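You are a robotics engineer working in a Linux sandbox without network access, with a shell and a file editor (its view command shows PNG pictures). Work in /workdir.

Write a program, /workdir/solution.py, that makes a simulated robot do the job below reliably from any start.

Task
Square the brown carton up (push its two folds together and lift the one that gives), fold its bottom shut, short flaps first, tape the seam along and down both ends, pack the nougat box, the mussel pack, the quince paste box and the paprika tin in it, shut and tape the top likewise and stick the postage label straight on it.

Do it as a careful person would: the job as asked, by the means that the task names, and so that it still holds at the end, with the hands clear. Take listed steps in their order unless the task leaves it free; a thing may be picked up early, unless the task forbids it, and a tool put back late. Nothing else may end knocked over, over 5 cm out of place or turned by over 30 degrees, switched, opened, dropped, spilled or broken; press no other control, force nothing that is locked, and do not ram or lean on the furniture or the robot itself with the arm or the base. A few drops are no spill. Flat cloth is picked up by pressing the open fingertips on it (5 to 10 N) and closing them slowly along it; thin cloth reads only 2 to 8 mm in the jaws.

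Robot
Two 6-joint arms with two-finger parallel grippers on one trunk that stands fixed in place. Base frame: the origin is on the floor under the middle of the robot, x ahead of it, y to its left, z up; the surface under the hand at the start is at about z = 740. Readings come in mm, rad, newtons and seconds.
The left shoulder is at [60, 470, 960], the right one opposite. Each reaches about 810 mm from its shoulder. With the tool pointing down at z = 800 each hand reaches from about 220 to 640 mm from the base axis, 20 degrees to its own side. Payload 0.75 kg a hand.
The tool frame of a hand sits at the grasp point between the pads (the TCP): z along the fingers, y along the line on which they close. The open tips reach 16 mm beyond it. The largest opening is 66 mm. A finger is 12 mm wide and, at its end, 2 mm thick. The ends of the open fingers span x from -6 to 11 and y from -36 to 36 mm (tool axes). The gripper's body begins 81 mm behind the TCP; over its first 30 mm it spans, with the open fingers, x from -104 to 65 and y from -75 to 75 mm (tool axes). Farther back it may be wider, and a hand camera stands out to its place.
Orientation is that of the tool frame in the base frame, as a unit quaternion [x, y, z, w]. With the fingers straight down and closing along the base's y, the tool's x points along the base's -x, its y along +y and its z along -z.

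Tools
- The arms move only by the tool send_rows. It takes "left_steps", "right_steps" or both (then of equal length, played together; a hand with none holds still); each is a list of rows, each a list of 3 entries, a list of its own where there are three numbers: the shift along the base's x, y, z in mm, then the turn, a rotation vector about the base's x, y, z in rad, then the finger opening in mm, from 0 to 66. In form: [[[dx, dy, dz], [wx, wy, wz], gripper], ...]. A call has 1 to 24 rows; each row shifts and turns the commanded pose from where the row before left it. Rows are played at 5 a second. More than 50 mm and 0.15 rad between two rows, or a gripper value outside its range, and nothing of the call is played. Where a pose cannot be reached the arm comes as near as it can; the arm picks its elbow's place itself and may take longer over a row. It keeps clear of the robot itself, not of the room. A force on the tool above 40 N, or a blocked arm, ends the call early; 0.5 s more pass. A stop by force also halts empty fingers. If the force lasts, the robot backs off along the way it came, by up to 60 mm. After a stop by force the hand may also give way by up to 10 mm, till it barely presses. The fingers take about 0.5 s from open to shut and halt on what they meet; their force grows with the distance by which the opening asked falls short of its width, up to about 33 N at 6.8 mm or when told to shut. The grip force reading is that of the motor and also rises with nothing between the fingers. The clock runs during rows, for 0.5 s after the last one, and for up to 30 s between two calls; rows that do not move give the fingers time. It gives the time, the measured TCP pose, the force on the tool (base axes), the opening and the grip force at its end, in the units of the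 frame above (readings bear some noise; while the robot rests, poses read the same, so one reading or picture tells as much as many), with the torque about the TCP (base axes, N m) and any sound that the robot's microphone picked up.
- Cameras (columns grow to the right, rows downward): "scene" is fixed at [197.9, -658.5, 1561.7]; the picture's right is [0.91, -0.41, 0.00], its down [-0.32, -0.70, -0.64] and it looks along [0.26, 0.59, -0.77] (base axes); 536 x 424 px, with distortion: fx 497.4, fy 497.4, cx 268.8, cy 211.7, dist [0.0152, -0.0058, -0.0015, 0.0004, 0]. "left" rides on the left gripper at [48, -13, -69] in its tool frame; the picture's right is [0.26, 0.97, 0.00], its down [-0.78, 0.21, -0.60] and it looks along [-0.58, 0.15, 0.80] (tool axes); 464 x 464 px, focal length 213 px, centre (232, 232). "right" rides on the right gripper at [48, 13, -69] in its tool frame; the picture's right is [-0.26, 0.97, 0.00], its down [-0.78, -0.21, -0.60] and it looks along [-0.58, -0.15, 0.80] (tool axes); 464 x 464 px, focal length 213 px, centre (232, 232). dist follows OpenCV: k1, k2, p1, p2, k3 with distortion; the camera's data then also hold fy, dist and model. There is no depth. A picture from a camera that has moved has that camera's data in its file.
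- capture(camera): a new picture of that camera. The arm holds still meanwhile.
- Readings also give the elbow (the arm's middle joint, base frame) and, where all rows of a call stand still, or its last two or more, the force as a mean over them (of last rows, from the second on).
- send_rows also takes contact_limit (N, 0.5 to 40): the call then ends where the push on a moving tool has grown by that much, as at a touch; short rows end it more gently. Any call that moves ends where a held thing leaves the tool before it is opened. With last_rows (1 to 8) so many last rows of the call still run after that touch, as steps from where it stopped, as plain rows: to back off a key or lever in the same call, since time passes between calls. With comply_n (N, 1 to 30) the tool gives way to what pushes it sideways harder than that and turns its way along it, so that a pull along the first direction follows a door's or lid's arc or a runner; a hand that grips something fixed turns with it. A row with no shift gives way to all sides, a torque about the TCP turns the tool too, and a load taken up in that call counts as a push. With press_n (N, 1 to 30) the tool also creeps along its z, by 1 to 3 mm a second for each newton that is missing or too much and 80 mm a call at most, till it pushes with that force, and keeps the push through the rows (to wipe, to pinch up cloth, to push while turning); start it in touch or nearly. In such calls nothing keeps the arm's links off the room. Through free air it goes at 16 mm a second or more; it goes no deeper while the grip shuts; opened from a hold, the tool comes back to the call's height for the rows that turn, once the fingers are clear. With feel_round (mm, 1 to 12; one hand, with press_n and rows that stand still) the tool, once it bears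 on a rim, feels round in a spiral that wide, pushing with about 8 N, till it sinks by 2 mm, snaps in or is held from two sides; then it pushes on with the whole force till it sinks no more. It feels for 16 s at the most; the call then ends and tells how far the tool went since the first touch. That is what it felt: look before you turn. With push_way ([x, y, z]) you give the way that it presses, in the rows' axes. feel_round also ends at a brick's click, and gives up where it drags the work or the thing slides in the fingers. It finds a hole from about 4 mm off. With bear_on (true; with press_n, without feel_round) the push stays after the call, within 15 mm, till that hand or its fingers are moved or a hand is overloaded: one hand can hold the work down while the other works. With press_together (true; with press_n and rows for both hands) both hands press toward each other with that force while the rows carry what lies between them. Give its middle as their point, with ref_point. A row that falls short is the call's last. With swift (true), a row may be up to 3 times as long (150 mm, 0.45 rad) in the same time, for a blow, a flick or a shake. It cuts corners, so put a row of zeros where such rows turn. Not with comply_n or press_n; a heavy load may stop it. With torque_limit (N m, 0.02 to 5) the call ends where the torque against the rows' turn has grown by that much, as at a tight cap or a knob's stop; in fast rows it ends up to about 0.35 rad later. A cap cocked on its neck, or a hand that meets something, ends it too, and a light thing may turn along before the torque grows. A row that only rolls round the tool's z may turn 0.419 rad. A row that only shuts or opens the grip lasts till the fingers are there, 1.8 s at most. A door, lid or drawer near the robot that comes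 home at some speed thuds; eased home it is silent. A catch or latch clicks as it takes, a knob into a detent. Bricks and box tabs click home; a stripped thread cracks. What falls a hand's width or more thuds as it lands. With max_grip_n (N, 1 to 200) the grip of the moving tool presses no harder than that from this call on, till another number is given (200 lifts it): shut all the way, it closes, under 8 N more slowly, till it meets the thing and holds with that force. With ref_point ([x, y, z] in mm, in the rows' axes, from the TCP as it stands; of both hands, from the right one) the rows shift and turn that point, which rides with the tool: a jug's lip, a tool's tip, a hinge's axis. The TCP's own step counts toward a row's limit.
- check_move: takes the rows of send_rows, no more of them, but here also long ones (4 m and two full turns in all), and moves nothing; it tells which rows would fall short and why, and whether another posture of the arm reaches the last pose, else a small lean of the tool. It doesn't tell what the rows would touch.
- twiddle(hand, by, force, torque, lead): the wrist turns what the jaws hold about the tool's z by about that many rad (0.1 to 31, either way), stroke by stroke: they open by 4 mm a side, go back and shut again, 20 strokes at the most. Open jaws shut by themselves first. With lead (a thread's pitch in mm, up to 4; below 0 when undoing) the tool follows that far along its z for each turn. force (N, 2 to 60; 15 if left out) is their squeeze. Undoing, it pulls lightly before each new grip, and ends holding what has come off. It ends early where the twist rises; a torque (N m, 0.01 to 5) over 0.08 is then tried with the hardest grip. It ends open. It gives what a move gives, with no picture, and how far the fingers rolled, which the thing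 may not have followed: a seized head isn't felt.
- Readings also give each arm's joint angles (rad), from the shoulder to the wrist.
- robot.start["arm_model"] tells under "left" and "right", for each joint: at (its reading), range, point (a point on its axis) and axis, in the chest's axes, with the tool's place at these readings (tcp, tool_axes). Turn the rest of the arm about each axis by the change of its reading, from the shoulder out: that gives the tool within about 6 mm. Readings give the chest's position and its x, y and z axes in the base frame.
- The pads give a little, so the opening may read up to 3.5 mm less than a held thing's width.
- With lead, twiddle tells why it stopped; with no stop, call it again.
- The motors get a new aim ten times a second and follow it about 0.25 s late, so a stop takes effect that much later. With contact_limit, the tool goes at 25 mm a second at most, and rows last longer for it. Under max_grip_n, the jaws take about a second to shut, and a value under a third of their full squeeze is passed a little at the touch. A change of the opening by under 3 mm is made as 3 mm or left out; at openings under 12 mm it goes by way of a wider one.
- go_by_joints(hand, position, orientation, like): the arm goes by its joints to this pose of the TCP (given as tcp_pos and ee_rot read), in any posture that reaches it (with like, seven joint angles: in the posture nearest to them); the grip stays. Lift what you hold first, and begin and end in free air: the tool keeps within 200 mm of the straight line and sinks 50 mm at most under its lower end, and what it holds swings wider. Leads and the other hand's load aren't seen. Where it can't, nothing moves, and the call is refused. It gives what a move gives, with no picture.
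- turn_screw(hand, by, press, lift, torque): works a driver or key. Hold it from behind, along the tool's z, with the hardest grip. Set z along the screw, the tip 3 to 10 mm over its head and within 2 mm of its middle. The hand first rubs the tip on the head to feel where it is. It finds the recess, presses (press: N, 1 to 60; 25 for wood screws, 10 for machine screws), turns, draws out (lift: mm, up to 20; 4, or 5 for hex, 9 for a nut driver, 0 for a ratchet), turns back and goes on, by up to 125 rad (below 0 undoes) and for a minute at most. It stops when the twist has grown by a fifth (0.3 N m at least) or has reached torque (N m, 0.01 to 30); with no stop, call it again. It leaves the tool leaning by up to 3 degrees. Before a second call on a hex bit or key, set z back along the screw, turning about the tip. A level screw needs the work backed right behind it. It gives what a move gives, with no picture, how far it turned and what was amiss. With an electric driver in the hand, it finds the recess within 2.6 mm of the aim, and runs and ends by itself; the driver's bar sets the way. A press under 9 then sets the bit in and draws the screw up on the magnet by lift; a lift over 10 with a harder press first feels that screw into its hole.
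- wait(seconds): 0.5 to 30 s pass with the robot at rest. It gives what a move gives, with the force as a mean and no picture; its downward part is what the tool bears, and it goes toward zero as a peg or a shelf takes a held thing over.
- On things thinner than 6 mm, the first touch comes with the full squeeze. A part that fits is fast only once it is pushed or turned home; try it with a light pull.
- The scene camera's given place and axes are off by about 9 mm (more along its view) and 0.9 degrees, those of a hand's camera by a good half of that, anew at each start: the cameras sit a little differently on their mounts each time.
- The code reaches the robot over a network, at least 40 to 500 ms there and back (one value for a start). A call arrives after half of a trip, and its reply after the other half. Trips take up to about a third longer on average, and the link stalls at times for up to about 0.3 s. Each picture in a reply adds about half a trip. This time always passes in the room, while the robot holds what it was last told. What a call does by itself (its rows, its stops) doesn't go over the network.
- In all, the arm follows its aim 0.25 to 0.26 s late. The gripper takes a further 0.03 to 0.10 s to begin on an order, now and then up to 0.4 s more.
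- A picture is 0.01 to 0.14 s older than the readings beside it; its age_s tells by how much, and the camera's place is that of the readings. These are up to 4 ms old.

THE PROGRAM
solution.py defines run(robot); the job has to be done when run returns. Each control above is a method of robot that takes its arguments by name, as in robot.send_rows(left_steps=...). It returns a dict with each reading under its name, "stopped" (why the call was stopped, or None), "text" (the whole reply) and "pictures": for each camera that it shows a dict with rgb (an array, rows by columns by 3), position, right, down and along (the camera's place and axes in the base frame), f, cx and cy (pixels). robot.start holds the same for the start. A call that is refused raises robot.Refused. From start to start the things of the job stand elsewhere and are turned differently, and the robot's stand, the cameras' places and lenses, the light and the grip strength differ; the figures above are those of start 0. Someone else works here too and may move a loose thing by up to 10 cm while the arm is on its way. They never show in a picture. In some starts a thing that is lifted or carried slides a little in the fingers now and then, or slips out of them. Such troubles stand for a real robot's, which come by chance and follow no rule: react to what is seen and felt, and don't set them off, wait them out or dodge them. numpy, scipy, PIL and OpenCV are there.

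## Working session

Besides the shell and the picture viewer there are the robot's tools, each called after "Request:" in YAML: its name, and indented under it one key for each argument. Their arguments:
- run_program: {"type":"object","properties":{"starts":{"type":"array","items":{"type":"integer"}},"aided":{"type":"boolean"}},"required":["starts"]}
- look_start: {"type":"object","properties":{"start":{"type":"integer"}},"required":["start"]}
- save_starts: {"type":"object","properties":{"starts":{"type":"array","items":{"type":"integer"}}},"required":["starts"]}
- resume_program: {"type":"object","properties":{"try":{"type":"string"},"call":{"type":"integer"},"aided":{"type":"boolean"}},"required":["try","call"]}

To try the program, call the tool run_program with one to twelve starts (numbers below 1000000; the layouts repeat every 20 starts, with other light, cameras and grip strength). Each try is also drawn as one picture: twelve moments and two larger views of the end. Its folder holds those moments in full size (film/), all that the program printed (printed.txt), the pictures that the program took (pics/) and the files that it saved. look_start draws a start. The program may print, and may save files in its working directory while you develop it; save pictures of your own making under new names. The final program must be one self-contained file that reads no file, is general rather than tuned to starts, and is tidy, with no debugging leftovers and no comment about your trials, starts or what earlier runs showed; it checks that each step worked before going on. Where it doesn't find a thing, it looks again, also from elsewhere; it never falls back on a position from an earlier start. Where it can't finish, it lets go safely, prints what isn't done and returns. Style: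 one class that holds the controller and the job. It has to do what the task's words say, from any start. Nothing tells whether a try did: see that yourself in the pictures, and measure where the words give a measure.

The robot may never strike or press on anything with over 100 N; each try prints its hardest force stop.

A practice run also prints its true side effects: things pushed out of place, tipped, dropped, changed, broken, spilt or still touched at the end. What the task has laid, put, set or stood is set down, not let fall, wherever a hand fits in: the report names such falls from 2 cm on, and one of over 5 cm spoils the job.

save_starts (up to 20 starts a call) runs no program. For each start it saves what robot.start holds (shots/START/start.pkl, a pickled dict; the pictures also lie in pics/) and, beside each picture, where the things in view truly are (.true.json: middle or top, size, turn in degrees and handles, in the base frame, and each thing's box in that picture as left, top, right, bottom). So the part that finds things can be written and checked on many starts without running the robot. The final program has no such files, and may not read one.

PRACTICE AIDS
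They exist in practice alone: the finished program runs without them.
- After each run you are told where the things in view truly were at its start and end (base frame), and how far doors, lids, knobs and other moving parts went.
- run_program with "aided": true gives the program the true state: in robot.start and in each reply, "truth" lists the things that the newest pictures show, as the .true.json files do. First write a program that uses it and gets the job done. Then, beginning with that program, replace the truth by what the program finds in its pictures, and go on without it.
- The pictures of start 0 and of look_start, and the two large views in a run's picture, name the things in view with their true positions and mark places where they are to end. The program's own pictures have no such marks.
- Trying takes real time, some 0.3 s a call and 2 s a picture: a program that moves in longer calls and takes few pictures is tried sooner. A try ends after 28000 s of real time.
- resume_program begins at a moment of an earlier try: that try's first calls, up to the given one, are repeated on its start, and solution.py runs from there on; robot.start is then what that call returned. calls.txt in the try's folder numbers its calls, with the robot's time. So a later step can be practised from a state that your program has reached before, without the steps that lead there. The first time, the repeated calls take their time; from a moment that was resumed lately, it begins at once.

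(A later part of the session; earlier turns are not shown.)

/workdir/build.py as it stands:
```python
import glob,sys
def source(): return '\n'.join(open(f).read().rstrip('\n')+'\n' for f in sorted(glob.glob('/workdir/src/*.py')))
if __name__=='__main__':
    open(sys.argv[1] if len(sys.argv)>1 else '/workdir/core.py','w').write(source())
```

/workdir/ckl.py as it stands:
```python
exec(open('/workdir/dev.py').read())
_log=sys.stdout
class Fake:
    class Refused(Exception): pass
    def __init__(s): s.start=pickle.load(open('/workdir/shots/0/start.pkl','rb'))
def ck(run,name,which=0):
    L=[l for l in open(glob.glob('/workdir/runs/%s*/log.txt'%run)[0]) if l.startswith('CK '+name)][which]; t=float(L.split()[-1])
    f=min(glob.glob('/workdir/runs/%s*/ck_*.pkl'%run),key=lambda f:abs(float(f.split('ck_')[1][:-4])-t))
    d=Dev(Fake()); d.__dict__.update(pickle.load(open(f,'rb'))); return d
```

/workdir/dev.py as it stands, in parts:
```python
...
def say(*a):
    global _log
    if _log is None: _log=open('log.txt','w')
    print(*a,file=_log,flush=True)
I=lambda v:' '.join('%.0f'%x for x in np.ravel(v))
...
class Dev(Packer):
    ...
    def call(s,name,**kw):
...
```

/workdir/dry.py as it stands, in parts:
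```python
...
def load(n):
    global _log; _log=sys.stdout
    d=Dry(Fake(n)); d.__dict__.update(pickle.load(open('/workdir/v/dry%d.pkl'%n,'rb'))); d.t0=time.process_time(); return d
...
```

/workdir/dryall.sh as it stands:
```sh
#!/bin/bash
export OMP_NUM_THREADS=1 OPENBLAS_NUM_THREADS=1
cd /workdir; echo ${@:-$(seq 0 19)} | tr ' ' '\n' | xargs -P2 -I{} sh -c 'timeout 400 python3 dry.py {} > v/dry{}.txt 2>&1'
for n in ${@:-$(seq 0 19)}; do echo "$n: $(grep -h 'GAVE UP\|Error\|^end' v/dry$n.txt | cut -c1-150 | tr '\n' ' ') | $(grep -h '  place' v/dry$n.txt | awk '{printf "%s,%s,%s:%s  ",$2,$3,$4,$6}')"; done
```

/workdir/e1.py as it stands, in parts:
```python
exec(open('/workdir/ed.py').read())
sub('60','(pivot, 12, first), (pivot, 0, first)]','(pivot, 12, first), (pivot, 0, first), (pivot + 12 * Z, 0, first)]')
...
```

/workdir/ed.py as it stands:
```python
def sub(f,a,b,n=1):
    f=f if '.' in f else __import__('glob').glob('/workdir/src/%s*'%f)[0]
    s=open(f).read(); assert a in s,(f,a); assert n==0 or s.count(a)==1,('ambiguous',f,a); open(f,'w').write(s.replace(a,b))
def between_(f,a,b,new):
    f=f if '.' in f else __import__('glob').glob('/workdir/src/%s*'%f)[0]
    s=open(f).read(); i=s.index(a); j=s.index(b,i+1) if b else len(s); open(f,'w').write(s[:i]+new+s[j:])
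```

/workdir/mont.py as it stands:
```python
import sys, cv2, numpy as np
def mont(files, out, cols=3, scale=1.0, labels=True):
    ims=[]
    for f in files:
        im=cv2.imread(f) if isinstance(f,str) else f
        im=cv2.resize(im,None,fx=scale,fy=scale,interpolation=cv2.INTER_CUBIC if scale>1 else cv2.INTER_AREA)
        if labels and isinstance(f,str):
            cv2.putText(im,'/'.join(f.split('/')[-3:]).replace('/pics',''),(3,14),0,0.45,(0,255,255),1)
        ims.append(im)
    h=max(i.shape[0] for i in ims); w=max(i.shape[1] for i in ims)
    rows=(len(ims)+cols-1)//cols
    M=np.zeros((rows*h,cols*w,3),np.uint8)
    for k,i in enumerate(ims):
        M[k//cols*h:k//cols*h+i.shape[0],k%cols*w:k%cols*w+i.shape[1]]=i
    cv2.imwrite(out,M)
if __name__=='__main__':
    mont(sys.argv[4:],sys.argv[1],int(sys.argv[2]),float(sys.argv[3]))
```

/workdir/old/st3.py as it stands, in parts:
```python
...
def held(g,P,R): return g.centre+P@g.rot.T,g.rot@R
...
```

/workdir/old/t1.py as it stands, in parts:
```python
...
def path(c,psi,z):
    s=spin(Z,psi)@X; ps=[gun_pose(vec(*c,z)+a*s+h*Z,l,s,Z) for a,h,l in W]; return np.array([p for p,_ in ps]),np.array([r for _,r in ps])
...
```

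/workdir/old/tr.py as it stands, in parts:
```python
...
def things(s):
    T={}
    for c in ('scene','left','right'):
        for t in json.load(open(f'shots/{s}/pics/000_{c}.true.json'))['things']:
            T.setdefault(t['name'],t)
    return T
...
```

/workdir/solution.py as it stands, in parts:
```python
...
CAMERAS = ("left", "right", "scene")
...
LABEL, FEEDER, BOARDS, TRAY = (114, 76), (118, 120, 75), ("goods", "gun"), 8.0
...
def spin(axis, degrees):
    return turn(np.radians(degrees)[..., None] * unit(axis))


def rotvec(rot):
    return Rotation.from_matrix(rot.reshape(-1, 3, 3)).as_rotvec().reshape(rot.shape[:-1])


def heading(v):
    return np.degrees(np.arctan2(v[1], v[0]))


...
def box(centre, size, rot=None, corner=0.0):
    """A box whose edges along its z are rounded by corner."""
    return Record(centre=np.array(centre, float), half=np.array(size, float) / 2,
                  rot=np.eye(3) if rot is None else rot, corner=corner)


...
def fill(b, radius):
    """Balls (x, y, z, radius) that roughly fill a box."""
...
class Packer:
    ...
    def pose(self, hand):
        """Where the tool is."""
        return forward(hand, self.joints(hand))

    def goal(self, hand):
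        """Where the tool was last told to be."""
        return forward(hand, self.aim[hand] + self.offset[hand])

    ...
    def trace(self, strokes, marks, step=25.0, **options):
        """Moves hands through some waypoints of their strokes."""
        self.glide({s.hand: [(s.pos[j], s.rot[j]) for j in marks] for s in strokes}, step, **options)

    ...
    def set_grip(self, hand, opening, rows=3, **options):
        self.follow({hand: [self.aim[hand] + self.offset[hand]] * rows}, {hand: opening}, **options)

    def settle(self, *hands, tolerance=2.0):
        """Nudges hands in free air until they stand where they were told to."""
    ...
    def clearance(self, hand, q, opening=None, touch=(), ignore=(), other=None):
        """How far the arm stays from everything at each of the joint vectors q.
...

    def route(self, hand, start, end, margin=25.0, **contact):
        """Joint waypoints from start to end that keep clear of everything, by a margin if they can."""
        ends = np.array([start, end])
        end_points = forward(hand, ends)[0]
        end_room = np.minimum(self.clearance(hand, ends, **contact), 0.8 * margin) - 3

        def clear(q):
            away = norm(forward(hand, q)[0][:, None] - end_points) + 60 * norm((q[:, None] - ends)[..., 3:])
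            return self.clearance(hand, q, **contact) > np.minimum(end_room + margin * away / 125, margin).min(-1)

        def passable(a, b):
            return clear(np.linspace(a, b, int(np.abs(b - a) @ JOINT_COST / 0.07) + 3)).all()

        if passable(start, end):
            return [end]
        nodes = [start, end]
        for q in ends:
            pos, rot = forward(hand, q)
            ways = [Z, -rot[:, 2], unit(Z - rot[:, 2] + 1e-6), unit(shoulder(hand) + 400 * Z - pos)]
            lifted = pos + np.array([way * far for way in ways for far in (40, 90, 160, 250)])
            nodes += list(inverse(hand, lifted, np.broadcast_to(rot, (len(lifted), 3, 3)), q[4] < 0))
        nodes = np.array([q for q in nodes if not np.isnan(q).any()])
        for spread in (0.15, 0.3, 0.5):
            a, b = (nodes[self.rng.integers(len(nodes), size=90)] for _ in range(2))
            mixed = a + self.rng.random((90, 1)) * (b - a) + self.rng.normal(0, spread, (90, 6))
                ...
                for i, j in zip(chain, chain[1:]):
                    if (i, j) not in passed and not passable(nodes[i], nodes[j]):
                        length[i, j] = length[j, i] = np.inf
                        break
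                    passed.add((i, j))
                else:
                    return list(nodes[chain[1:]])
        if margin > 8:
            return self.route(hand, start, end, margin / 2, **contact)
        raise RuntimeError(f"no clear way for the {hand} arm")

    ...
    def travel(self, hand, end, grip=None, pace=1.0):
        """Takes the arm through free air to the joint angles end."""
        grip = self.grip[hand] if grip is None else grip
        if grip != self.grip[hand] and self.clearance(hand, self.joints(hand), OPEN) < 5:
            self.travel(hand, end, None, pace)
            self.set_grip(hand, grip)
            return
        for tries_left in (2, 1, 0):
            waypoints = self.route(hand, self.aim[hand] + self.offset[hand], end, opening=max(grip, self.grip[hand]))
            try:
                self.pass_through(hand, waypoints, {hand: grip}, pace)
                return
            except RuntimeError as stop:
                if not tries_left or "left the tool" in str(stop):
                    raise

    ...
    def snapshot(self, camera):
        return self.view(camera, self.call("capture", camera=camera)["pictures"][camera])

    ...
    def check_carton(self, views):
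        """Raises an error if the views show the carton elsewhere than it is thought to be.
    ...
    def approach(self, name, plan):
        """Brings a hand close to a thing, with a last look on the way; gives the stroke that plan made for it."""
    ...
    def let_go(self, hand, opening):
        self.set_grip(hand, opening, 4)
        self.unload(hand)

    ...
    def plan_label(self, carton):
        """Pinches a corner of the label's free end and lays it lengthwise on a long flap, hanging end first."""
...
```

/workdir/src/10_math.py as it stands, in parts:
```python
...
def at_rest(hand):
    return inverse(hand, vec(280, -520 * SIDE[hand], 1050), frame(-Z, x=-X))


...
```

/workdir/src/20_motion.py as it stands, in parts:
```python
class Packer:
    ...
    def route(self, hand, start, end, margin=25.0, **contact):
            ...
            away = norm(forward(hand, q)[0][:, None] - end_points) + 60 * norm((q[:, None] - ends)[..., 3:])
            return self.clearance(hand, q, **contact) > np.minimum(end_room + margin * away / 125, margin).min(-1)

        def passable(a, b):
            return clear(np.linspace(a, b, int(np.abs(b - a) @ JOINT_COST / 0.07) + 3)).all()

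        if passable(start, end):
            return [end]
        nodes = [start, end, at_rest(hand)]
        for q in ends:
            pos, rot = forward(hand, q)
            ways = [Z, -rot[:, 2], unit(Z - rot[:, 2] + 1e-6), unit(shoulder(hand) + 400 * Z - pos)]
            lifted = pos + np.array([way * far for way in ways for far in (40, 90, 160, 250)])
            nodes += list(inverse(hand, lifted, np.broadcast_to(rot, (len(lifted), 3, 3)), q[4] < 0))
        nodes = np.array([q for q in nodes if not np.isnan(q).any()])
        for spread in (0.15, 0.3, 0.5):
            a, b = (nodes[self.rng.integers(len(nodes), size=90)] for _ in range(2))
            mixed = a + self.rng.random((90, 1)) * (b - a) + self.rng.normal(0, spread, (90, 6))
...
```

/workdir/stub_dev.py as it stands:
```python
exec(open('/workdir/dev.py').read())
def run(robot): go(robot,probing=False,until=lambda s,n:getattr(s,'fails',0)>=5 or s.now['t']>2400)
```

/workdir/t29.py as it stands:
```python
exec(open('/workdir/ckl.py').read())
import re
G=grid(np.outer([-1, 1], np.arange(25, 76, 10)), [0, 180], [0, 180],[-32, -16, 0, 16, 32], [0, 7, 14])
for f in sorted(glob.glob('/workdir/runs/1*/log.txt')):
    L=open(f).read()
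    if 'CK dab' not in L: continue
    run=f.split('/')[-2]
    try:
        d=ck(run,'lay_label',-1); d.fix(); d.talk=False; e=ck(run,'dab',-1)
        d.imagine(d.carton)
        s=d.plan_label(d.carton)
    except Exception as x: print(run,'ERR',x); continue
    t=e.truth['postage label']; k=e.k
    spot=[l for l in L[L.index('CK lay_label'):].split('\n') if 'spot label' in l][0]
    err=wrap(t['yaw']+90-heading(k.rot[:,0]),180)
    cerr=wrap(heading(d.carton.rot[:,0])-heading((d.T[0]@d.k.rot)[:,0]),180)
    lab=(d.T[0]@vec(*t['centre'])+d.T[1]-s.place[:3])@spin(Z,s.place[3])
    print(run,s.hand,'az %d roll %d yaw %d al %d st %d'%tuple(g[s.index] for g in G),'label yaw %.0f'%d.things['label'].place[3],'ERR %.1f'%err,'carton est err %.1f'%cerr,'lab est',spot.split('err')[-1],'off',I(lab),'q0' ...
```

```bash
cd /workdir && export OMP_NUM_THREADS=1 OPENBLAS_NUM_THREADS=1 && python3 - <<'EOF'
exec(open('/workdir/ed.py').read())
sub('20','''        nodes = [start, end, at_rest(hand)]
''','''        nodes = [start, end]
''')
sub('20','''            waypoints = self.route(hand, self.aim[hand] + self.offset[hand], end, opening=max(grip, self.grip[hand]))
''','''            start, opening = self.aim[hand] + self.offset[hand], max(grip, self.grip[hand])
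            try:
                waypoints = self.route(hand, start, end, opening)
            except RuntimeError:
                waypoints = self.route(hand, start, at_rest(hand), opening) + self.route(hand, at_rest(hand), end, opening)
''')
sub('20','def route(self, hand, start, end, margin=25.0, **contact):','def route(self, hand, start, end, opening, margin=25.0):')
sub('20','self.clearance(hand, ends, **contact)','self.clearance(hand, ends, opening)')
sub('20','self.clearance(hand, q, **contact)','self.clearance(hand, q, opening)')
sub('20','return self.route(hand, start, end, margin / 2, **contact)','return self.route(hand, start, end, opening, margin / 2)')
EOF
grep -n "\.route(" src/*.py; ./dryall.sh 16; cp stub_dev.py solution.py
```

```text
src/20_motion.py:313:            return self.route(hand, start, end, opening, margin / 2)
src/20_motion.py:370:                waypoints = self.route(hand, start, end, opening)
src/20_motion.py:372:                waypoints = self.route(hand, start, at_rest(hand), opening) + self.route(hand, at_rest(hand), end, opening)
16: end t 1268 calls 662 cpu 141  | 436,-296,-56:9.9  439,-228,-68:0.7  380,-185,-20:7.6  363,-215,1:10.4  364,-171,-0:4.6  392,-383,-7:19.0  368,-217,-28:6.2  388,-265,-22:2.0  
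```

Request:
run_program:
  starts: [229,233,226,232,236,231]
  aided: true

```text
start 229: the program ran to its end; ended at 1668 s after 824 calls; force stops 0; side effects: none; picture: runs/135_start229/film.png
truly, at the start (base frame, mm): brown carton middle [369.0, -137.0, 742.0], turned -67.0 degrees; nougat box middle [425.0, 100.0, 759.0], turned -11.0 degrees; brown carton inside top [331.0, -154.0, 816.0], turned -67.0 degrees; mussel pack middle [430.0, 186.0, 762.0], turned -16.0 degrees; quince paste box middle [575.0, 254.0, 766.0], turned -17.0 degrees; paprika tin middle [547.0, 138.0, 781.0], turned -7.0 degrees; postage label middle [456.0, 298.0, 823.0], turned -13.0 degrees; parcel board middle [488.0, 213.0, 744.0], turned -13.0 degrees; label feeder middle [462.0, 323.0, 785.0], turned -13.0 degrees; brown carton left wall middle [357.0, -107.0, 748.0], turned to 2.0 degrees (shut 90.0, open 0.0); brown carton left bottom flap middle [282.0, -139.0, 748.0], turned to 0.0 degrees (shut 90.0, open 0.0); brown carton left top flap middle [431.0, -75.0, 748.0], turned to 0.0 degrees (shut 90.0, open 0.0); brown carton front bottom flap middle [291.0, -171.0, 742.0], turned to 0.0 degrees (shut 90.0, open 0.0); brown carton front top flap middle [448.0, -104.0, 742.0], turned to 0.0 degrees (shut 90.0, open 0.0); brown carton back wall middle [426.0, -270.0, 751.0], turned to 178.0 degrees (shut 90.0, open 0.0); brown carton back bottom flap middle [348.0, -304.0, 751.0], turned to 0.0 degrees (shut 90.0, open 0.0)
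truly, at the end (base frame, mm): brown carton middle [348.0, -214.0, 790.0], turned 158.0 degrees; postage label middle [386.0, -114.0, 840.0], turned -105.0 degrees; red tape gun middle [444.0, -508.0, 777.0], turned 0.0 degrees; tape gun board middle [434.0, -520.0, 744.0], turned -89.0 degrees; label feeder middle [462.0, 323.0, 785.0], turned -13.0 degrees; brown carton front top flap middle [362.0, -180.0, 838.0], turned to 90.3 degrees (shut 90.0, open 0.0); brown carton left top flap middle [439.0, -171.0, 834.0], turned to 90.0 degrees (shut 90.0, open 0.0)
truly, parts that move: brown carton left wall turns from 90 (shut) to 0 (open) degrees: 2 at the start, 2 to 135 on the way, 88.9 at the end; brown carton left bottom flap turns from 90 (shut) to 0 (open) degrees: 0 at the start, 0 to 151.2 on the way, 89.7 at the end; brown carton left top flap turns from 90 (shut) to 0 (open) degrees: 0 at the start, 0 to 142.5 on the way, 90 at the end; brown carton front bottom flap turns from 90 (shut) to 0 (open) degrees: 0 at the start, -0.1 to 90.4 on the way, 90 at the end; brown carton front top flap turns from 90 (shut) to 0 (open) degrees: 0 at the start, -90.3 to 90.6 on the way, 90.3 at the end; brown carton back wall turns from 90 (shut) to 0 (open) degrees: 178 at the start, 45 to 178 on the way, 91.1 at the end; brown carton back bottom flap turns from 90 (shut) to 0 (open) degrees: 0 at the start, -1.5 to 90.3 on the way, 90 at the end; brown carton back top flap turns from 90 (shut) to 0 (open) degrees: 0 at the start, -87.3 to 90.3 on the way, 90.2 at the end
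pack_next: stopped in row 3 (left hand): the held thing left the tool; the commanded pose is now the measured one

start 233: the program ran to its end; ended at 1598 s after 763 calls; force stops 0; side effects: none; picture: runs/135_start233/film.png
truly, at the start (base frame, mm): nougat box middle [290.0, 135.0, 759.0], turned -86.0 degrees; brown carton inside top [402.0, -175.0, 816.0], turned -121.0 degrees; mussel pack middle [374.0, 154.0, 762.0], turned -91.0 degrees; quince paste box middle [479.0, 33.0, 766.0], turned -92.0 degrees; paprika tin middle [360.0, 28.0, 781.0], turned -82.0 degrees; postage label middle [489.0, 158.0, 823.0], turned -88.0 degrees; brown carton left bottom flap middle [386.0, -127.0, 748.0], turned to 0.0 degrees (shut 90.0, open 0.0); parcel board middle [416.0, 105.0, 744.0], turned -88.0 degrees; brown carton front bottom flap middle [365.0, -153.0, 742.0], turned to 0.0 degrees (shut 90.0, open 0.0); brown carton back bottom flap middle [290.0, -277.0, 751.0], turned to 0.0 degrees (shut 90.0, open 0.0); brown carton left wall middle [455.0, -169.0, 748.0], turned to 2.0 degrees (shut 90.0, open 0.0); brown carton back wall middle [363.0, -321.0, 751.0], turned to 178.0 degrees (shut 90.0, open 0.0); label feeder middle [515.0, 159.0, 785.0], turned -88.0 degrees; brown carton left top flap middle [525.0, -211.0, 748.0], turned to 0.0 degrees (shut 90.0, open 0.0); brown carton front top flap middle [511.0, -241.0, 742.0], turned to 0.0 degrees (shut 90.0, open 0.0); brown carton back top flap middle [436.0, -365.0, 751.0], turned to 0.0 degrees (shut 90.0, open 0.0)
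truly, at the end (base frame, mm): brown carton middle [356.0, -229.0, 790.0], turned 158.0 degrees; postage label middle [393.0, -128.0, 840.0], turned -109.0 degrees; red tape gun middle [434.0, -542.0, 777.0], turned -9.0 degrees; tape gun board middle [431.0, -553.0, 744.0], turned -99.0 degrees; brown carton front top flap middle [369.0, -195.0, 838.0], turned to 90.4 degrees (shut 90.0, open 0.0); brown carton left top flap middle [446.0, -186.0, 833.0], turned to 91.3 degrees (shut 90.0, open 0.0); brown carton right top flap middle [317.0, -133.0, 833.0], turned to 91.5 degrees (shut 90.0, open 0.0)
truly, parts that move: brown carton left bottom flap turns from 90 (shut) to 0 (open) degrees: 0 at the start, 0 to 151.7 on the way, 89.7 at the end; brown carton front bottom flap turns from 90 (shut) to 0 (open) degrees: 0 at the start, -0.1 to 90.4 on the way, 90 at the end; brown carton back bottom flap turns from 90 (shut) to 0 (open) degrees: 0 at the start, -1.5 to 90.4 on the way, 90 at the end; brown carton left wall turns from 90 (shut) to 0 (open) degrees: 2 at the start, 2 to 135 on the way, 88.7 at the end; brown carton back wall turns from 90 (shut) to 0 (open) degrees: 178 at the start, 45 to 178 on the way, 91.3 at the end; brown carton left top flap turns from 90 (shut) to 0 (open) degrees: 0 at the start, -0.3 to 142.6 on the way, 91.3 at the end; brown carton front top flap turns from 90 (shut) to 0 (open) degrees: 0 at the start, -92.6 to 90.7 on the way, 90.4 at the end; brown carton back top flap turns from 90 (shut) to 0 (open) degrees: 0 at the start, -84.2 to 90.4 on the way, 90.4 at the end

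start 226: the program ran to its end; ended at 1397 s after 801 calls; force stops 0; side effects: none; picture: runs/135_start226/film.png
truly, at the start (base frame, mm): brown carton middle [431.0, -128.0, 742.0], turned -90.0 degrees; nougat box middle [572.0, 200.0, 759.0], turned 87.0 degrees; brown carton inside top [388.0, -128.0, 816.0], turned -90.0 degrees; mussel pack middle [486.0, 193.0, 762.0], turned 82.0 degrees; quince paste box middle [398.0, 326.0, 766.0], turned 81.0 degrees; paprika tin middle [518.0, 315.0, 781.0], turned 91.0 degrees; postage label middle [372.0, 203.0, 823.0], turned 85.0 degrees; brown carton left bottom flap middle [349.0, -95.0, 748.0], turned to 0.0 degrees (shut 90.0, open 0.0); brown carton front bottom flap middle [345.0, -128.0, 742.0], turned to 0.0 degrees (shut 90.0, open 0.0); brown carton left wall middle [431.0, -95.0, 748.0], turned to 2.0 degrees (shut 90.0, open 0.0); label feeder middle [346.0, 206.0, 785.0], turned 85.0 degrees; brown carton left top flap middle [512.0, -95.0, 748.0], turned to 0.0 degrees (shut 90.0, open 0.0); brown carton back bottom flap middle [346.0, -273.0, 751.0], turned to 0.0 degrees (shut 90.0, open 0.0); brown carton front top flap middle [516.0, -128.0, 742.0], turned to 0.0 degrees (shut 90.0, open 0.0); brown carton back wall middle [431.0, -273.0, 751.0], turned to 178.0 degrees (shut 90.0, open 0.0); brown carton back top flap middle [516.0, -273.0, 751.0], turned to 0.0 degrees (shut 90.0, open 0.0)
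truly, at the end (base frame, mm): brown carton middle [360.0, -164.0, 790.0], turned 165.0 degrees; postage label middle [373.0, -55.0, 840.0], turned 74.0 degrees; red tape gun middle [463.0, -477.0, 777.0], turned 1.0 degrees; tape gun board middle [460.0, -490.0, 744.0], turned -90.0 degrees; label feeder middle [346.0, 205.0, 785.0], turned 85.0 degrees; parcel board middle [451.0, 246.0, 744.0], turned 85.0 degrees
truly, parts that move: brown carton left bottom flap turns from 90 (shut) to 0 (open) degrees: 0 at the start, 0 to 153.8 on the way, 89.7 at the end; brown carton front bottom flap turns from 90 (shut) to 0 (open) degrees: 0 at the start, -0.1 to 90.4 on the way, 90 at the end; brown carton left wall turns from 90 (shut) to 0 (open) degrees: 2 at the start, 2 to 135 on the way, 89 at the end; brown carton left top flap turns from 90 (shut) to 0 (open) degrees: 0 at the start, -0.5 to 142.6 on the way, 89.9 at the end; brown carton back bottom flap turns from 90 (shut) to 0 (open) degrees: 0 at the start, -6.2 to 90.3 on the way, 90 at the end; brown carton front top flap turns from 90 (shut) to 0 (open) degrees: 0 at the start, -93.8 to 90.4 on the way, 90.3 at the end; brown carton back wall turns from 90 (shut) to 0 (open) degrees: 178 at the start, 45 to 178 on the way, 91 at the end; brown carton back top flap turns from 90 (shut) to 0 (open) degrees: 0 at the start, -88.7 to 90.2 on the way, 90.2 at the end

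start 232: the program ran to its end; ended at 1625 s after 852 calls; force stops 0; side effects: none; picture: runs/135_start232/film.png
truly, at the start (base frame, mm): brown carton middle [464.0, -160.0, 742.0], turned -56.0 degrees; nougat box middle [624.0, 145.0, 759.0], turned 90.0 degrees; brown carton inside top [430.0, -184.0, 816.0], turned -56.0 degrees; mussel pack middle [539.0, 133.0, 762.0], turned 85.0 degrees; quince paste box middle [443.0, 261.0, 766.0], turned 84.0 degrees; paprika tin middle [563.0, 257.0, 781.0], turned 94.0 degrees; postage label middle [424.0, 137.0, 823.0], turned 88.0 degrees; brown carton left bottom flap middle [379.0, -179.0, 748.0], turned to 0.0 degrees (shut 90.0, open 0.0); brown carton front bottom flap middle [394.0, -208.0, 742.0], turned to 0.0 degrees (shut 90.0, open 0.0); brown carton left wall middle [446.0, -133.0, 748.0], turned to 2.0 degrees (shut 90.0, open 0.0); brown carton back bottom flap middle [476.0, -328.0, 751.0], turned to 0.0 degrees (shut 90.0, open 0.0); brown carton left top flap middle [513.0, -88.0, 748.0], turned to 0.0 degrees (shut 90.0, open 0.0); brown carton back wall middle [546.0, -280.0, 751.0], turned to 178.0 degrees (shut 90.0, open 0.0); brown carton front top flap middle [535.0, -112.0, 742.0], turned to 0.0 degrees (shut 90.0, open 0.0); brown carton back top flap middle [616.0, -232.0, 751.0], turned to 0.0 degrees (shut 90.0, open 0.0); label feeder middle [398.0, 138.0, 785.0], turned 88.0 degrees
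truly, at the end (base frame, mm): brown carton middle [412.0, -183.0, 790.0], turned -178.0 degrees; postage label middle [409.0, -73.0, 840.0], turned 91.0 degrees; red tape gun middle [513.0, -576.0, 777.0], turned 11.0 degrees; tape gun board middle [511.0, -588.0, 744.0], turned -78.0 degrees; brown carton front top flap middle [411.0, -146.0, 838.0], turned to 90.4 degrees (shut 90.0, open 0.0)
truly, parts that move: brown carton left bottom flap turns from 90 (shut) to 0 (open) degrees: 0 at the start, 0 to 153.7 on the way, 89.7 at the end; brown carton front bottom flap turns from 90 (shut) to 0 (open) degrees: 0 at the start, 0 to 90.4 on the way, 90 at the end; brown carton left wall turns from 90 (shut) to 0 (open) degrees: 2 at the start, 2 to 135 on the way, 88.9 at the end; brown carton back bottom flap turns from 90 (shut) to 0 (open) degrees: 0 at the start, -1.5 to 90.4 on the way, 90 at the end; brown carton left top flap turns from 90 (shut) to 0 (open) degrees: 0 at the start, 0 to 142.4 on the way, 90.7 at the end; brown carton back wall turns from 90 (shut) to 0 (open) degrees: 178 at the start, 45 to 178 on the way, 91.1 at the end; brown carton front top flap turns from 90 (shut) to 0 (open) degrees: 0 at the start, -91.1 to 90.7 on the way, 90.4 at the end; brown carton back top flap turns from 90 (shut) to 0 (open) degrees: 0 at the start, -88.2 to 90.5 on the way, 90.4 at the end

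start 236: the program ran to its end; ended at 1856 s after 954 calls; force stops 0; side effects: none; picture: runs/135_start236/film.png
truly, at the start (base frame, mm): brown carton middle [479.0, -261.0, 742.0], turned -100.0 degrees; nougat box middle [578.0, 4.0, 759.0], turned 89.0 degrees; brown carton inside top [438.0, -253.0, 816.0], turned -100.0 degrees; mussel pack middle [492.0, -6.0, 762.0], turned 84.0 degrees; quince paste box middle [399.0, 124.0, 766.0], turned 83.0 degrees; paprika tin middle [519.0, 118.0, 781.0], turned 93.0 degrees; postage label middle [377.0, 0.0, 823.0], turned 87.0 degrees; label feeder middle [351.0, 2.0, 785.0], turned 87.0 degrees; parcel board middle [455.0, 46.0, 744.0], turned 87.0 degrees; brown carton left wall middle [485.0, -229.0, 748.0], turned to 2.0 degrees (shut 90.0, open 0.0); brown carton back wall middle [454.0, -404.0, 751.0], turned to 178.0 degrees (shut 90.0, open 0.0); brown carton front bottom flap middle [396.0, -246.0, 742.0], turned to 0.0 degrees (shut 90.0, open 0.0); brown carton left bottom flap middle [405.0, -214.0, 748.0], turned to 0.0 degrees (shut 90.0, open 0.0); brown carton back bottom flap middle [370.0, -388.0, 751.0], turned to 0.0 degrees (shut 90.0, open 0.0); brown carton front top flap middle [563.0, -276.0, 742.0], turned to 0.0 degrees (shut 90.0, open 0.0); brown carton left top flap middle [565.0, -243.0, 748.0], turned to 0.0 degrees (shut 90.0, open 0.0)
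truly, at the end (base frame, mm): brown carton middle [358.0, -244.0, 790.0], turned 179.0 degrees; postage label middle [362.0, -135.0, 840.0], turned 89.0 degrees; red tape gun middle [453.0, -629.0, 777.0], turned 3.0 degrees; tape gun board middle [450.0, -637.0, 744.0], turned -84.0 degrees; brown carton front top flap middle [358.0, -207.0, 838.0], turned to 90.3 degrees (shut 90.0, open 0.0); brown carton right top flap middle [288.0, -168.0, 834.0], turned to 90.0 degrees (shut 90.0, open 0.0); brown carton right wall middle [251.0, -168.0, 790.0], turned to 88.6 degrees (shut 90.0, open 0.0); brown carton left top flap middle [427.0, -171.0, 834.0], turned to 90.0 degrees (shut 90.0, open 0.0)
truly, parts that move: brown carton left wall turns from 90 (shut) to 0 (open) degrees: 2 at the start, 2 to 135 on the way, 88.6 at the end; brown carton back wall turns from 90 (shut) to 0 (open) degrees: 178 at the start, 45 to 178 on the way, 91.4 at the end; brown carton front bottom flap turns from 90 (shut) to 0 (open) degrees: 0 at the start, -0.7 to 90.4 on the way, 90 at the end; brown carton left bottom flap turns from 90 (shut) to 0 (open) degrees: 0 at the start, 0 to 152.3 on the way, 89.7 at the end; brown carton back bottom flap turns from 90 (shut) to 0 (open) degrees: 0 at the start, -5.9 to 90 on the way, 90 at the end; brown carton front top flap turns from 90 (shut) to 0 (open) degrees: 0 at the start, -92.8 to 90.4 on the way, 90.3 at the end; brown carton left top flap turns from 90 (shut) to 0 (open) degrees: 0 at the start, -0.7 to 142.4 on the way, 90 at the end; brown carton back top flap turns from 90 (shut) to 0 (open) degrees: 0 at the start, -86.6 to 90.3 on the way, 90.3 at the end
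pack_next: the paprika tin was missed

start 231: the program ran to its end; ended at 1631 s after 972 calls; force stops 0; side effects: none; picture: runs/135_start231/film.png
truly, at the start (base frame, mm): brown carton middle [500.0, -140.0, 742.0], turned -99.0 degrees; nougat box middle [646.0, 78.0, 759.0], turned 93.0 degrees; brown carton inside top [459.0, -133.0, 816.0], turned -99.0 degrees; mussel pack middle [561.0, 63.0, 762.0], turned 88.0 degrees; quince paste box middle [460.0, 187.0, 766.0], turned 87.0 degrees; paprika tin middle [580.0, 188.0, 781.0], turned 97.0 degrees; postage label middle [446.0, 62.0, 823.0], turned 91.0 degrees; brown carton left bottom flap middle [425.0, -94.0, 748.0], turned to 0.0 degrees (shut 90.0, open 0.0); brown carton front bottom flap middle [416.0, -126.0, 742.0], turned to 0.0 degrees (shut 90.0, open 0.0); label feeder middle [420.0, 61.0, 785.0], turned 91.0 degrees; brown carton back bottom flap middle [393.0, -269.0, 751.0], turned to 0.0 degrees (shut 90.0, open 0.0); brown carton left wall middle [506.0, -108.0, 748.0], turned to 2.0 degrees (shut 90.0, open 0.0); brown carton back wall middle [477.0, -283.0, 751.0], turned to 178.0 degrees (shut 90.0, open 0.0); brown carton left top flap middle [586.0, -121.0, 748.0], turned to 0.0 degrees (shut 90.0, open 0.0); brown carton front top flap middle [584.0, -153.0, 742.0], turned to 0.0 degrees (shut 90.0, open 0.0); brown carton back top flap middle [561.0, -296.0, 751.0], turned to 0.0 degrees (shut 90.0, open 0.0)
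truly, at the end (base frame, mm): brown carton middle [400.0, -181.0, 790.0], turned 176.0 degrees; postage label middle [404.0, -70.0, 840.0], turned 85.0 degrees; red tape gun middle [496.0, -481.0, 777.0], turned -14.0 degrees; tape gun board middle [492.0, -483.0, 744.0], turned -94.0 degrees; brown carton front top flap middle [402.0, -144.0, 838.0], turned to 90.3 degrees (shut 90.0, open 0.0)
truly, parts that move: brown carton left bottom flap turns from 90 (shut) to 0 (open) degrees: 0 at the start, 0 to 153.1 on the way, 89.7 at the end; brown carton front bottom flap turns from 90 (shut) to 0 (open) degrees: 0 at the start, -3.5 to 90.4 on the way, 90 at the end; brown carton back bottom flap turns from 90 (shut) to 0 (open) degrees: 0 at the start, -1.5 to 90.3 on the way, 90 at the end; brown carton left wall turns from 90 (shut) to 0 (open) degrees: 2 at the start, 2 to 135 on the way, 88.6 at the end; brown carton back wall turns from 90 (shut) to 0 (open) degrees: 178 at the start, 45 to 178 on the way, 91.4 at the end; brown carton left top flap turns from 90 (shut) to 0 (open) degrees: 0 at the start, -1.3 to 142.6 on the way, 90 at the end; brown carton front top flap turns from 90 (shut) to 0 (open) degrees: 0 at the start, -93.4 to 90.4 on the way, 90.3 at the end; brown carton back top flap turns from 90 (shut) to 0 (open) degrees: 0 at the start, -87.5 to 90.4 on the way, 90.3 at the end
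pack_next: the fingers did not get round the mussel pack
pack_next: the fingers did not get round the nougat box
pack_next: the fingers did not get round the nougat box
pack_next: the fingers did not get round the nougat box
```

```bash
cd /workdir && export OMP_NUM_THREADS=1 OPENBLAS_NUM_THREADS=1 && sed -i "s#runs/1\*/log#runs/135*/log#" t29.py && python3 t29.py; awk '/CK lay_label/{f=1} f{print} /CK dab/{f=0}' runs/135_start229/log.txt | cut -c1-150; grep -B9 "FAILED" runs/135_start231/log.txt runs/135_start236/log.txt -h | cut -c1-170
```

```text
135_start226 left az 75 roll 180 yaw 180 al 16 st 0 label yaw 175 ERR -0.8 carton est err 0.4 lab est  0 -0 0 0.1 tilt 0 off -2 -4 -1 q0 8 41 100 65 78 -51 | 37 63 48 68 75 -17
135_start229 left az -65 roll 180 yaw 0 al 0 st 0 label yaw 77 ERR 7.2 carton est err 0.9 lab est  2 -0 0 -0.8 tilt 0 off -1 3 -1 q0 55 29 130 -102 59 -113 | 52 41 94 115 34 -45
135_start231 left az 75 roll 180 yaw 180 al 0 st 7 label yaw 180 ERR -0.9 carton est err 0.8 lab est  -0 -2 -0 0.9 tilt 0 off 1 -6 -1 q0 22 55 69 72 71 -30 | 38 62 46 62 65 -6
135_start232 left az 75 roll 180 yaw 180 al 0 st 0 label yaw 178 ERR -0.6 carton est err -0.5 lab est  -1 -3 -0 0.6 tilt 0 off -4 -5 -1 q0 15 48 85 70 75 -41 | 37 57 60 76 59 -18
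135_start233 left az -65 roll 180 yaw 0 al 0 st 0 label yaw 3 ERR 2.6 carton est err 1.2 lab est  -0 0 0 0.3 tilt 0 off -1 3 0 q0 22 29 129 130 50 -72 | 53 42 92 116 32 -44
135_start236 left az 75 roll 180 yaw 180 al 0 st 0 label yaw 177 ERR -0.1 carton est err 0.1 lab est  -0 -2 0 0.2 tilt 0 off -6 -5 -1 q0 32 50 80 78 64 -34 | 45 60 54 76 55 -13
CK lay_label  call 726 t 1502
   [729] spot label moved 1.8 e 0.64 c 0.39 460 298 822 77 err 2 -0 0 -0.8 tilt 0
    [730] approach:1524 l 381 251 826 e -1 -0 -2 F -4 7 5 gap 25.9 
   [736] fit 0.41 c 380 -144 789 yaw 159.0 up -0 100 0 th 90 fl 90 90 90 90 | 90 90 90 90 (lrs, 0 s)
         true    c 380 -146 789 yaw 158.6 up -0 100 0 th 89 fl 90 90 90 90 | 90 91 90 91  err 0 2 1 0.3
    [737] grasp:1554 l 413 258 829 e -1 1 0 F -5 6 6 gap 25.9 
    [738] grasp:1558 l 417 256 835 e 4 -1 6 F -3 4 12 gap 0.3 
    [739] grasp:1566 l 410 246 837 e -0 3 -1 F -1 3 -7 gap 0.0 
    [740] grasp:1567 l 404 231 954 e -3 2 -5 F 1 1 -7 gap 0.0 
    [749] lay_label:2536 l 353 -70 855 e -4 -3 6 F 0 1 9 gap 0.0 
    [750] let_go:1570 l 353 -70 856 e -4 -4 6 F 1 -1 1 gap 11.7 
    [751] lay_label:2538 l 352 -33 851 e -2 -1 -0 F 7 -9 -7 gap 12.0 
    [752] lay_label:2539 l 350 -1 905 e -1 0 -4 F 8 -10 -6 gap 12.0 
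   [757] fit 0.38 c 380 -145 789 yaw 158.7 up -0 100 0 th 90 fl 90 90 90 90 | 90 90 90 90 (lrs, 0 s)
         true    c 380 -145 789 yaw 158.2 up -0 100 0 th 89 fl 90 90 90 90 | 90 90 90 90  err 0 -0 1 0.5
   [762] spot label moved 10.0 e 0.76 c 0.47 390 -114 840 -15 err -1 0 1 0.0 tilt 0
CK dab  call 763 t 1582
   [451] fit 0.39 c 416 -290 789 yaw -175.4 up 0 100 0 th 90 fl 90 90 90 90 | -48 -3 -48 0 (lrs, 1 s)
         true    c 416 -289 788 yaw -176.3 up 0 100 -0 th 87 fl 90 90 90 90 | -49 0 -48 -1  err 1 -1 0 0.9
CK pack_next  call 452 t 815
   move mussel pack 570 60 746 87 -> 352 -80 738 90
   tight left plan_move label -1 @3 (16 -45 -40); feeder 1 @8 (9 45 -64)
   [454] spot mussel pack moved 0.4 e 0.71 c 0.55 570 60 746 87 err -0 -0 -0 0.2 tilt 0
   tight left plan_move label -1 @3 (16 -45 -40); feeder 1 @8 (9 45 -64)
    [455] approach:1524 l 570 88 803 e 0 1 -1 F 5 -4 4 
    [456] grasp:1554 l 572 86 793 e 3 -1 15 F -9 7 16 
  FAILED pack_next  : the fingers did not get round the mussel pack @ grasp:1556 < move_good:2428 < relay:2453 < pack_next:2468
--
   move nougat box 655 75 746 92 -> 352 -95 738 120
   tight left plan_move paprika tin -3 @2 (14 -64 -91); basin 14 @2 (-16 43 -40)
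   [531] spot nougat box moved 0.7 e 0.53 c 0.35 655 75 746 92 err 1 -1 -0 0.6 tilt 0
   tight left plan_move paprika tin -0 @3 (-24 64 -91); table 7 @8 (-95 15 -107)
   tight left plan_move paprika tin -0 @3 (-24 64 -91); table 7 @8 (-95 15 -107)
   [534] spot nougat box moved 1.1 e 0.51 c 0.41 654 76 746 92 err -0 -0 -0 0.6 tilt 0
   tight left plan_move paprika tin -0 @3 (-24 64 -91); table 7 @8 (-95 15 -107)
    [535] approach:1524 l 648 115 789 e 0 2 -2 F -16 6 6 
    [539] grasp:1554 l 654 110 791 e 6 -4 25 F -16 11 20 
  FAILED pack_next  : the fingers did not get round the nougat box @ grasp:1556 < move_good:2428 < relay:2453 < pack_next:2468
--
   [546] fit 0.39 c 415 -290 789 yaw -174.8 up 0 100 0 th 90 fl 90 90 90 90 | -48 0 -48 0 (lrs, 1 s)
         true    c 416 -289 788 yaw -176.3 up 0 100 -0 th 87 fl 90 90 90 90 | -49 0 -48 -1  err -0 -1 0 1.5
CK pack_next  call 547 t 974
   move nougat box 654 76 746 92 -> 367 -80 738 135
   tight left plan_move paprika tin -0 @3 (-24 64 -91); table 7 @8 (-95 15 -107)
   [549] spot nougat box moved 0.4 e 0.51 c 0.38 654 76 746 92 err -0 0 -0 0.6 tilt 0
   tight left plan_move paprika tin -0 @2 (-24 64 -91); table 7 @8 (-95 15 -107)
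    [550] approach:1524 l 649 115 789 e 1 1 -2 F -17 7 5 
    [554] grasp:1554 l 658 117 790 e 10 3 25 F -13 9 18 
  FAILED pack_next  : the fingers did not get round the nougat box @ grasp:1556 < move_good:2428 < relay:2453 < pack_next:2468
--
   [561] fit 0.39 c 415 -290 789 yaw -174.9 up 0 100 0 th 90 fl 90 90 90 90 | -48 0 -48 0 (lrs, 1 s)
         true    c 416 -289 788 yaw -176.3 up -0 100 0 th 87 fl 90 90 90 90 | -49 0 -48 -1  err -0 -1 1 1.4
CK pack_next  call 562 t 997
   move nougat box 654 76 746 92 -> 367 -80 738 135
   tight left plan_move paprika tin -0 @2 (-24 64 -91); table 7 @8 (-95 15 -107)
   [564] spot nougat box moved 0.4 e 0.50 c 0.36 654 76 746 92 err -0 -0 -0 0.6 tilt 0
   tight left plan_move paprika tin -0 @3 (-24 64 -91); table 7 @8 (-95 15 -107)
    [565] approach:1524 l 649 116 789 e 1 2 -2 F -16 7 5 
    [569] grasp:1554 l 659 115 791 e 11 2 25 F -12 8 17 
  FAILED pack_next  : the fingers did not get round the nougat box @ grasp:1556 < move_good:2428 < relay:2453 < pack_next:2468
--
    [654] move_good:2436 l 300 -133 871 e 2 0 1 F -0 -0 -7 gap 47.6 
   [655] spot paprika tin moved 1.1 e 0.49 c 0.37 300 -140 739 105 err -1 -2 0 -0.4 tilt 0
CK pack_next  call 656 t 1291
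   move paprika tin 300 -140 739 105 -> 360 -431 746 80
   [659] spot paprika tin moved 2.5 e 0.59 c 0.14 300 -139 739 106 err -1 -0 0 0.5 tilt 0
    [660] approach:1524 r 298 -136 824 e -1 1 -1 F 2 1 4 gap 59.9 
    [664] grasp:1554 r 298 -134 802 e -2 2 3 F -2 2 11 gap 59.4 
    [668] grasp:1558 r 302 -137 802 e 2 -0 3 F 1 2 -5 gap 0.0 
    [669] grasp:1560 r 302 -137 803 e 3 -0 3 F 4 5 -5 gap 59.6 
  FAILED pack_next  : the paprika tin was missed @ grasp:1561 < move_good:2428 < pack_next:2472
```

```bash
cd /workdir && cat > x_lab.py <<'EOF'
exec(open('/workdir/dev.py').read())
def lab(d,tag,pic=False):
    t={x['name']:x for x in d.call('capture',camera='scene').get('truth',[])}.get('postage label')
    p,R=d.pose('left'); pc,Rc=d.goal('left')
    say('  ',tag,'hand',I(p),'e',I(p-pc),'erot',np.degrees(rotvec(R@Rc.T)),'F',I(d.now['left_force']),'G',d.now['left_grasp_force'],'|',t and {k:v for k,v in t.items() if k not in('name','box','size')})
    if pic: d.call('capture',camera='right'); d.call('capture',camera='left')
def lay_label(self):
    stroke = self.approach("label", lambda: self.plan_label(self.carton))
    self.check_carton([self.snapshot(camera) for camera in CAMERAS])
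    hand, (place, rot) = stroke.hand, (self.things["label"].place, stroke.rot[2])
    hanging = box((place[:3] - 35 * Z - stroke.pos[2]) @ rot, (90, LABEL[1], 70), rot.T @ spin(Z, place[3]))
    self.trace([stroke], [2], 10); self.settle(hand); lab(self,'at',1)
    self.set_grip(hand, 0, 5, max_grip_n=200); lab(self,'shut',1)
    self.held[hand], self.load[hand] = 'label', fill(hanging, 20)
    self.world = {key: b for key, b in self.world.items() if not key.startswith('label')}
    self.trace([stroke], [3], 6); lab(self,'3',1)
    self.trace([stroke], [4], 15); lab(self,'4',1)
    self.travel(hand, stroke.q[5], pace=0.4)
    self.settle(hand); lab(self,'5',1)
    for j in range(6,12): self.trace([stroke], [j], 6); lab(self,str(j),1)
    self.let_go(hand, 12); lab(self,'open')
    self.trace([stroke], [12], 5); lab(self,'12')
    self.trace([stroke], [13]); lab(self,'13')
    say('carton yaw',heading(self.k.rot[:,0]))
def run(robot):
    d=Dev(robot); d.probing=False
    try: lay_label(d)
    except Exception: say(traceback.format_exc())
EOF
cp x_lab.py solution.py
```

```text
(no output)
```

Request:
resume_program:
  try: "135_start229"
  call: 726
  aided: true

```text
start 229: the program ran to its end; ended at 1590 s after 67 calls; force stops 0; side effects: none; picture: runs/136_start229/film.png
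truly, at the start (base frame, mm): brown carton middle [369.0, -137.0, 742.0], turned -67.0 degrees; nougat box middle [425.0, 100.0, 759.0], turned -11.0 degrees; brown carton inside top [331.0, -154.0, 816.0], turned -67.0 degrees; mussel pack middle [430.0, 186.0, 762.0], turned -16.0 degrees; quince paste box middle [575.0, 254.0, 766.0], turned -17.0 degrees; paprika tin middle [547.0, 138.0, 781.0], turned -7.0 degrees; postage label middle [456.0, 298.0, 823.0], turned -13.0 degrees; parcel board middle [488.0, 213.0, 744.0], turned -13.0 degrees; label feeder middle [462.0, 323.0, 785.0], turned -13.0 degrees; brown carton left wall middle [357.0, -107.0, 748.0], turned to 2.0 degrees (shut 90.0, open 0.0); brown carton left bottom flap middle [282.0, -139.0, 748.0], turned to 0.0 degrees (shut 90.0, open 0.0); brown carton left top flap middle [431.0, -75.0, 748.0], turned to 0.0 degrees (shut 90.0, open 0.0); brown carton front bottom flap middle [291.0, -171.0, 742.0], turned to 0.0 degrees (shut 90.0, open 0.0); brown carton front top flap middle [448.0, -104.0, 742.0], turned to 0.0 degrees (shut 90.0, open 0.0); brown carton back wall middle [426.0, -270.0, 751.0], turned to 178.0 degrees (shut 90.0, open 0.0); brown carton back bottom flap middle [348.0, -304.0, 751.0], turned to 0.0 degrees (shut 90.0, open 0.0)
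truly, at the end (base frame, mm): brown carton middle [348.0, -215.0, 790.0], turned 158.0 degrees; nougat box middle [318.0, -126.0, 758.0], turned -112.0 degrees; postage label middle [389.0, -111.0, 841.0], turned -108.0 degrees; brown carton back top flap middle [387.0, -110.0, 838.0], turned to 90.2 degrees (shut 90.0, open 0.0); brown carton right top flap middle [310.0, -119.0, 834.0], turned to 90.0 degrees (shut 90.0, open 0.0); brown carton back wall middle [401.0, -76.0, 790.0], turned to 91.1 degrees (shut 90.0, open 0.0); brown carton right wall middle [276.0, -106.0, 790.0], turned to 88.9 degrees (shut 90.0, open 0.0); brown carton front top flap middle [362.0, -181.0, 838.0], turned to 90.3 degrees (shut 90.0, open 0.0); brown carton right bottom flap middle [310.0, -119.0, 745.0], turned to 89.7 degrees (shut 90.0, open 0.0); brown carton left top flap middle [439.0, -172.0, 834.0], turned to 90.0 degrees (shut 90.0, open 0.0); brown carton left wall middle [474.0, -185.0, 790.0], turned to 88.9 degrees (shut 90.0, open 0.0); parcel board middle [488.0, 213.0, 744.0], turned -13.0 degrees; label feeder middle [463.0, 322.0, 785.0], turned -13.0 degrees
truly, parts that move: brown carton left wall turns from 90 (shut) to 0 (open) degrees: 2 at the start, 2 to 135 on the way, 88.9 at the end; brown carton left bottom flap turns from 90 (shut) to 0 (open) degrees: 0 at the start, 0 to 151.2 on the way, 89.7 at the end; brown carton left top flap turns from 90 (shut) to 0 (open) degrees: 0 at the start, 0 to 142.5 on the way, 90 at the end; brown carton front bottom flap turns from 90 (shut) to 0 (open) degrees: 0 at the start, -0.1 to 90.4 on the way, 90 at the end; brown carton front top flap turns from 90 (shut) to 0 (open) degrees: 0 at the start, -90.3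 to 90.6 on the way, 90.3 at the end; brown carton back wall turns from 90 (shut) to 0 (open) degrees: 178 at the start, 45 to 178 on the way, 91.1 at the end; brown carton back bottom flap turns from 90 (shut) to 0 (open) degrees: 0 at the start, -1.5 to 90.3 on the way, 90 at the end; brown carton back top flap turns from 90 (shut) to 0 (open) degrees: 0 at the start, -87.3 to 90.3 on the way, 90.2 at the end
```

```bash
cd /workdir && grep -v "^   \[\|true  " runs/136*/log.txt | cut -c1-260; python3 - <<'EOF'
import glob,os
from mont import mont
n=lambda f:int(os.path.basename(f).split('_')[0])
L=sorted(glob.glob('/workdir/runs/136*/pics/*left.png'),key=n); R=sorted(glob.glob('/workdir/runs/136*/pics/*right.png'),key=n)
mont(L[-11:-6]+[L[-1]]+R[-7:-1],'/workdir/v/m.png',6,0.7)
EOF
```

```text
loaded /workdir/runs/135_start229/ck_1502.50.pkl
   at hand 413 256 828 e -0 -1 -1 erot [ 0.25  0.27 -0.28] F 3 -1 -8 G 0.0 | {'centre': [456.0, 298.0, 823.0], 'yaw': -13.0, 'tilt': 0, 'foot_top_z': [822.0, 824.0]}
   shut hand 415 256 836 e 1 -2 8 erot [ 0.45 -0.94 -0.23] F -3 2 3 G 32.9 | {'centre': [458.0, 297.0, 830.0], 'yaw': -13.0, 'tilt': 0, 'foot_top_z': [823.0, 837.0]}
   3 hand 410 244 840 e -0 2 1 erot [ 0.36 -0.15  0.04] F -0 3 -7 G 32.5 | {'centre': [453.0, 286.0, 832.0], 'yaw': -14.0, 'tilt': 2, 'foot_top_z': [823.0, 841.0]}
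   4 hand 404 230 955 e -3 2 -4 erot [-0.35  0.46  0.04] F 0 2 -8 G 32.6 | {'centre': [436.0, 267.0, 919.0], 'yaw': -20.0, 'tilt': 39, 'foot_top_z': [882.0, 957.0]}
   5 hand 368 -78 968 e 1 0 -1 erot [0.07 0.13 0.16] F 1 -1 -6 G 32.8 | {'centre': [397.0, -120.0, 931.0], 'yaw': -117.0, 'tilt': 39, 'foot_top_z': [894.0, 968.0]}
   6 hand 368 -78 932 e 1 0 -2 erot [0.33 0.22 0.15] F 2 -1 4 G 32.2 | {'centre': [397.0, -120.0, 894.0], 'yaw': -117.0, 'tilt': 40, 'foot_top_z': [857.0, 931.0]}
   7 hand 368 -78 912 e 0 0 -3 erot [0.08 0.22 0.03] F 1 -1 4 G 32.1 | {'centre': [397.0, -121.0, 875.0], 'yaw': -117.0, 'tilt': 38, 'foot_top_z': [840.0, 911.0]}
   8 hand 363 -75 892 e -1 -1 -3 erot [ 0.51  0.1  -0.14] F 2 -3 4 G 32.9 | {'centre': [392.0, -121.0, 864.0], 'yaw': -115.0, 'tilt': 23, 'foot_top_z': [837.0, 891.0]}
   9 hand 358 -70 872 e -1 -1 -2 erot [ 0.62  0.09 -0.1 ] F 2 -2 4 G 32.3 | {'centre': [389.0, -119.0, 855.0], 'yaw': -111.0, 'tilt': 8, 'foot_top_z': [838.0, 872.0]}
   10 hand 355 -67 858 e -2 -1 -2 erot [ 0.47 -0.02 -0.43] F 2 -2 4 G 33.1 | {'centre': [383.0, -117.0, 854.0], 'yaw': -111.0, 'tilt': 22, 'foot_top_z': [838.0, 870.0]}
   11 hand 355 -69 856 e -1 -2 7 erot [-0.43 -0.45 -0.58] F 1 1 9 G 33.3 | {'centre': [383.0, -117.0, 854.0], 'yaw': -112.0, 'tilt': 24, 'foot_top_z': [838.0, 870.0]}
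   open hand 355 -69 856 e -1 -2 7 erot [-0.52 -0.71 -0.56] F 2 -2 -1 G 0.0 | {'centre': [386.0, -116.0, 853.0], 'yaw': -110.0, 'tilt': 16, 'foot_top_z': [838.0, 868.0]}
   12 hand 354 -32 849 e 1 -1 -3 erot [ 0.37  0.26 -0.06] F 7 -10 -7 G 0.1 | {'centre': [389.0, -111.0, 841.0], 'yaw': -108.0, 'tilt': 2, 'foot_top_z': [840.0, 842.0]}
   13 hand 354 1 904 e 2 2 -5 erot [ 0.74  0.48 -0.23] F 8 -9 -6 G 0.1 | {'centre': [389.0, -111.0, 841.0], 'yaw': -108.0, 'tilt': 2, 'foot_top_z': [840.0, 842.0]}
carton yaw 158.29939370601156
```

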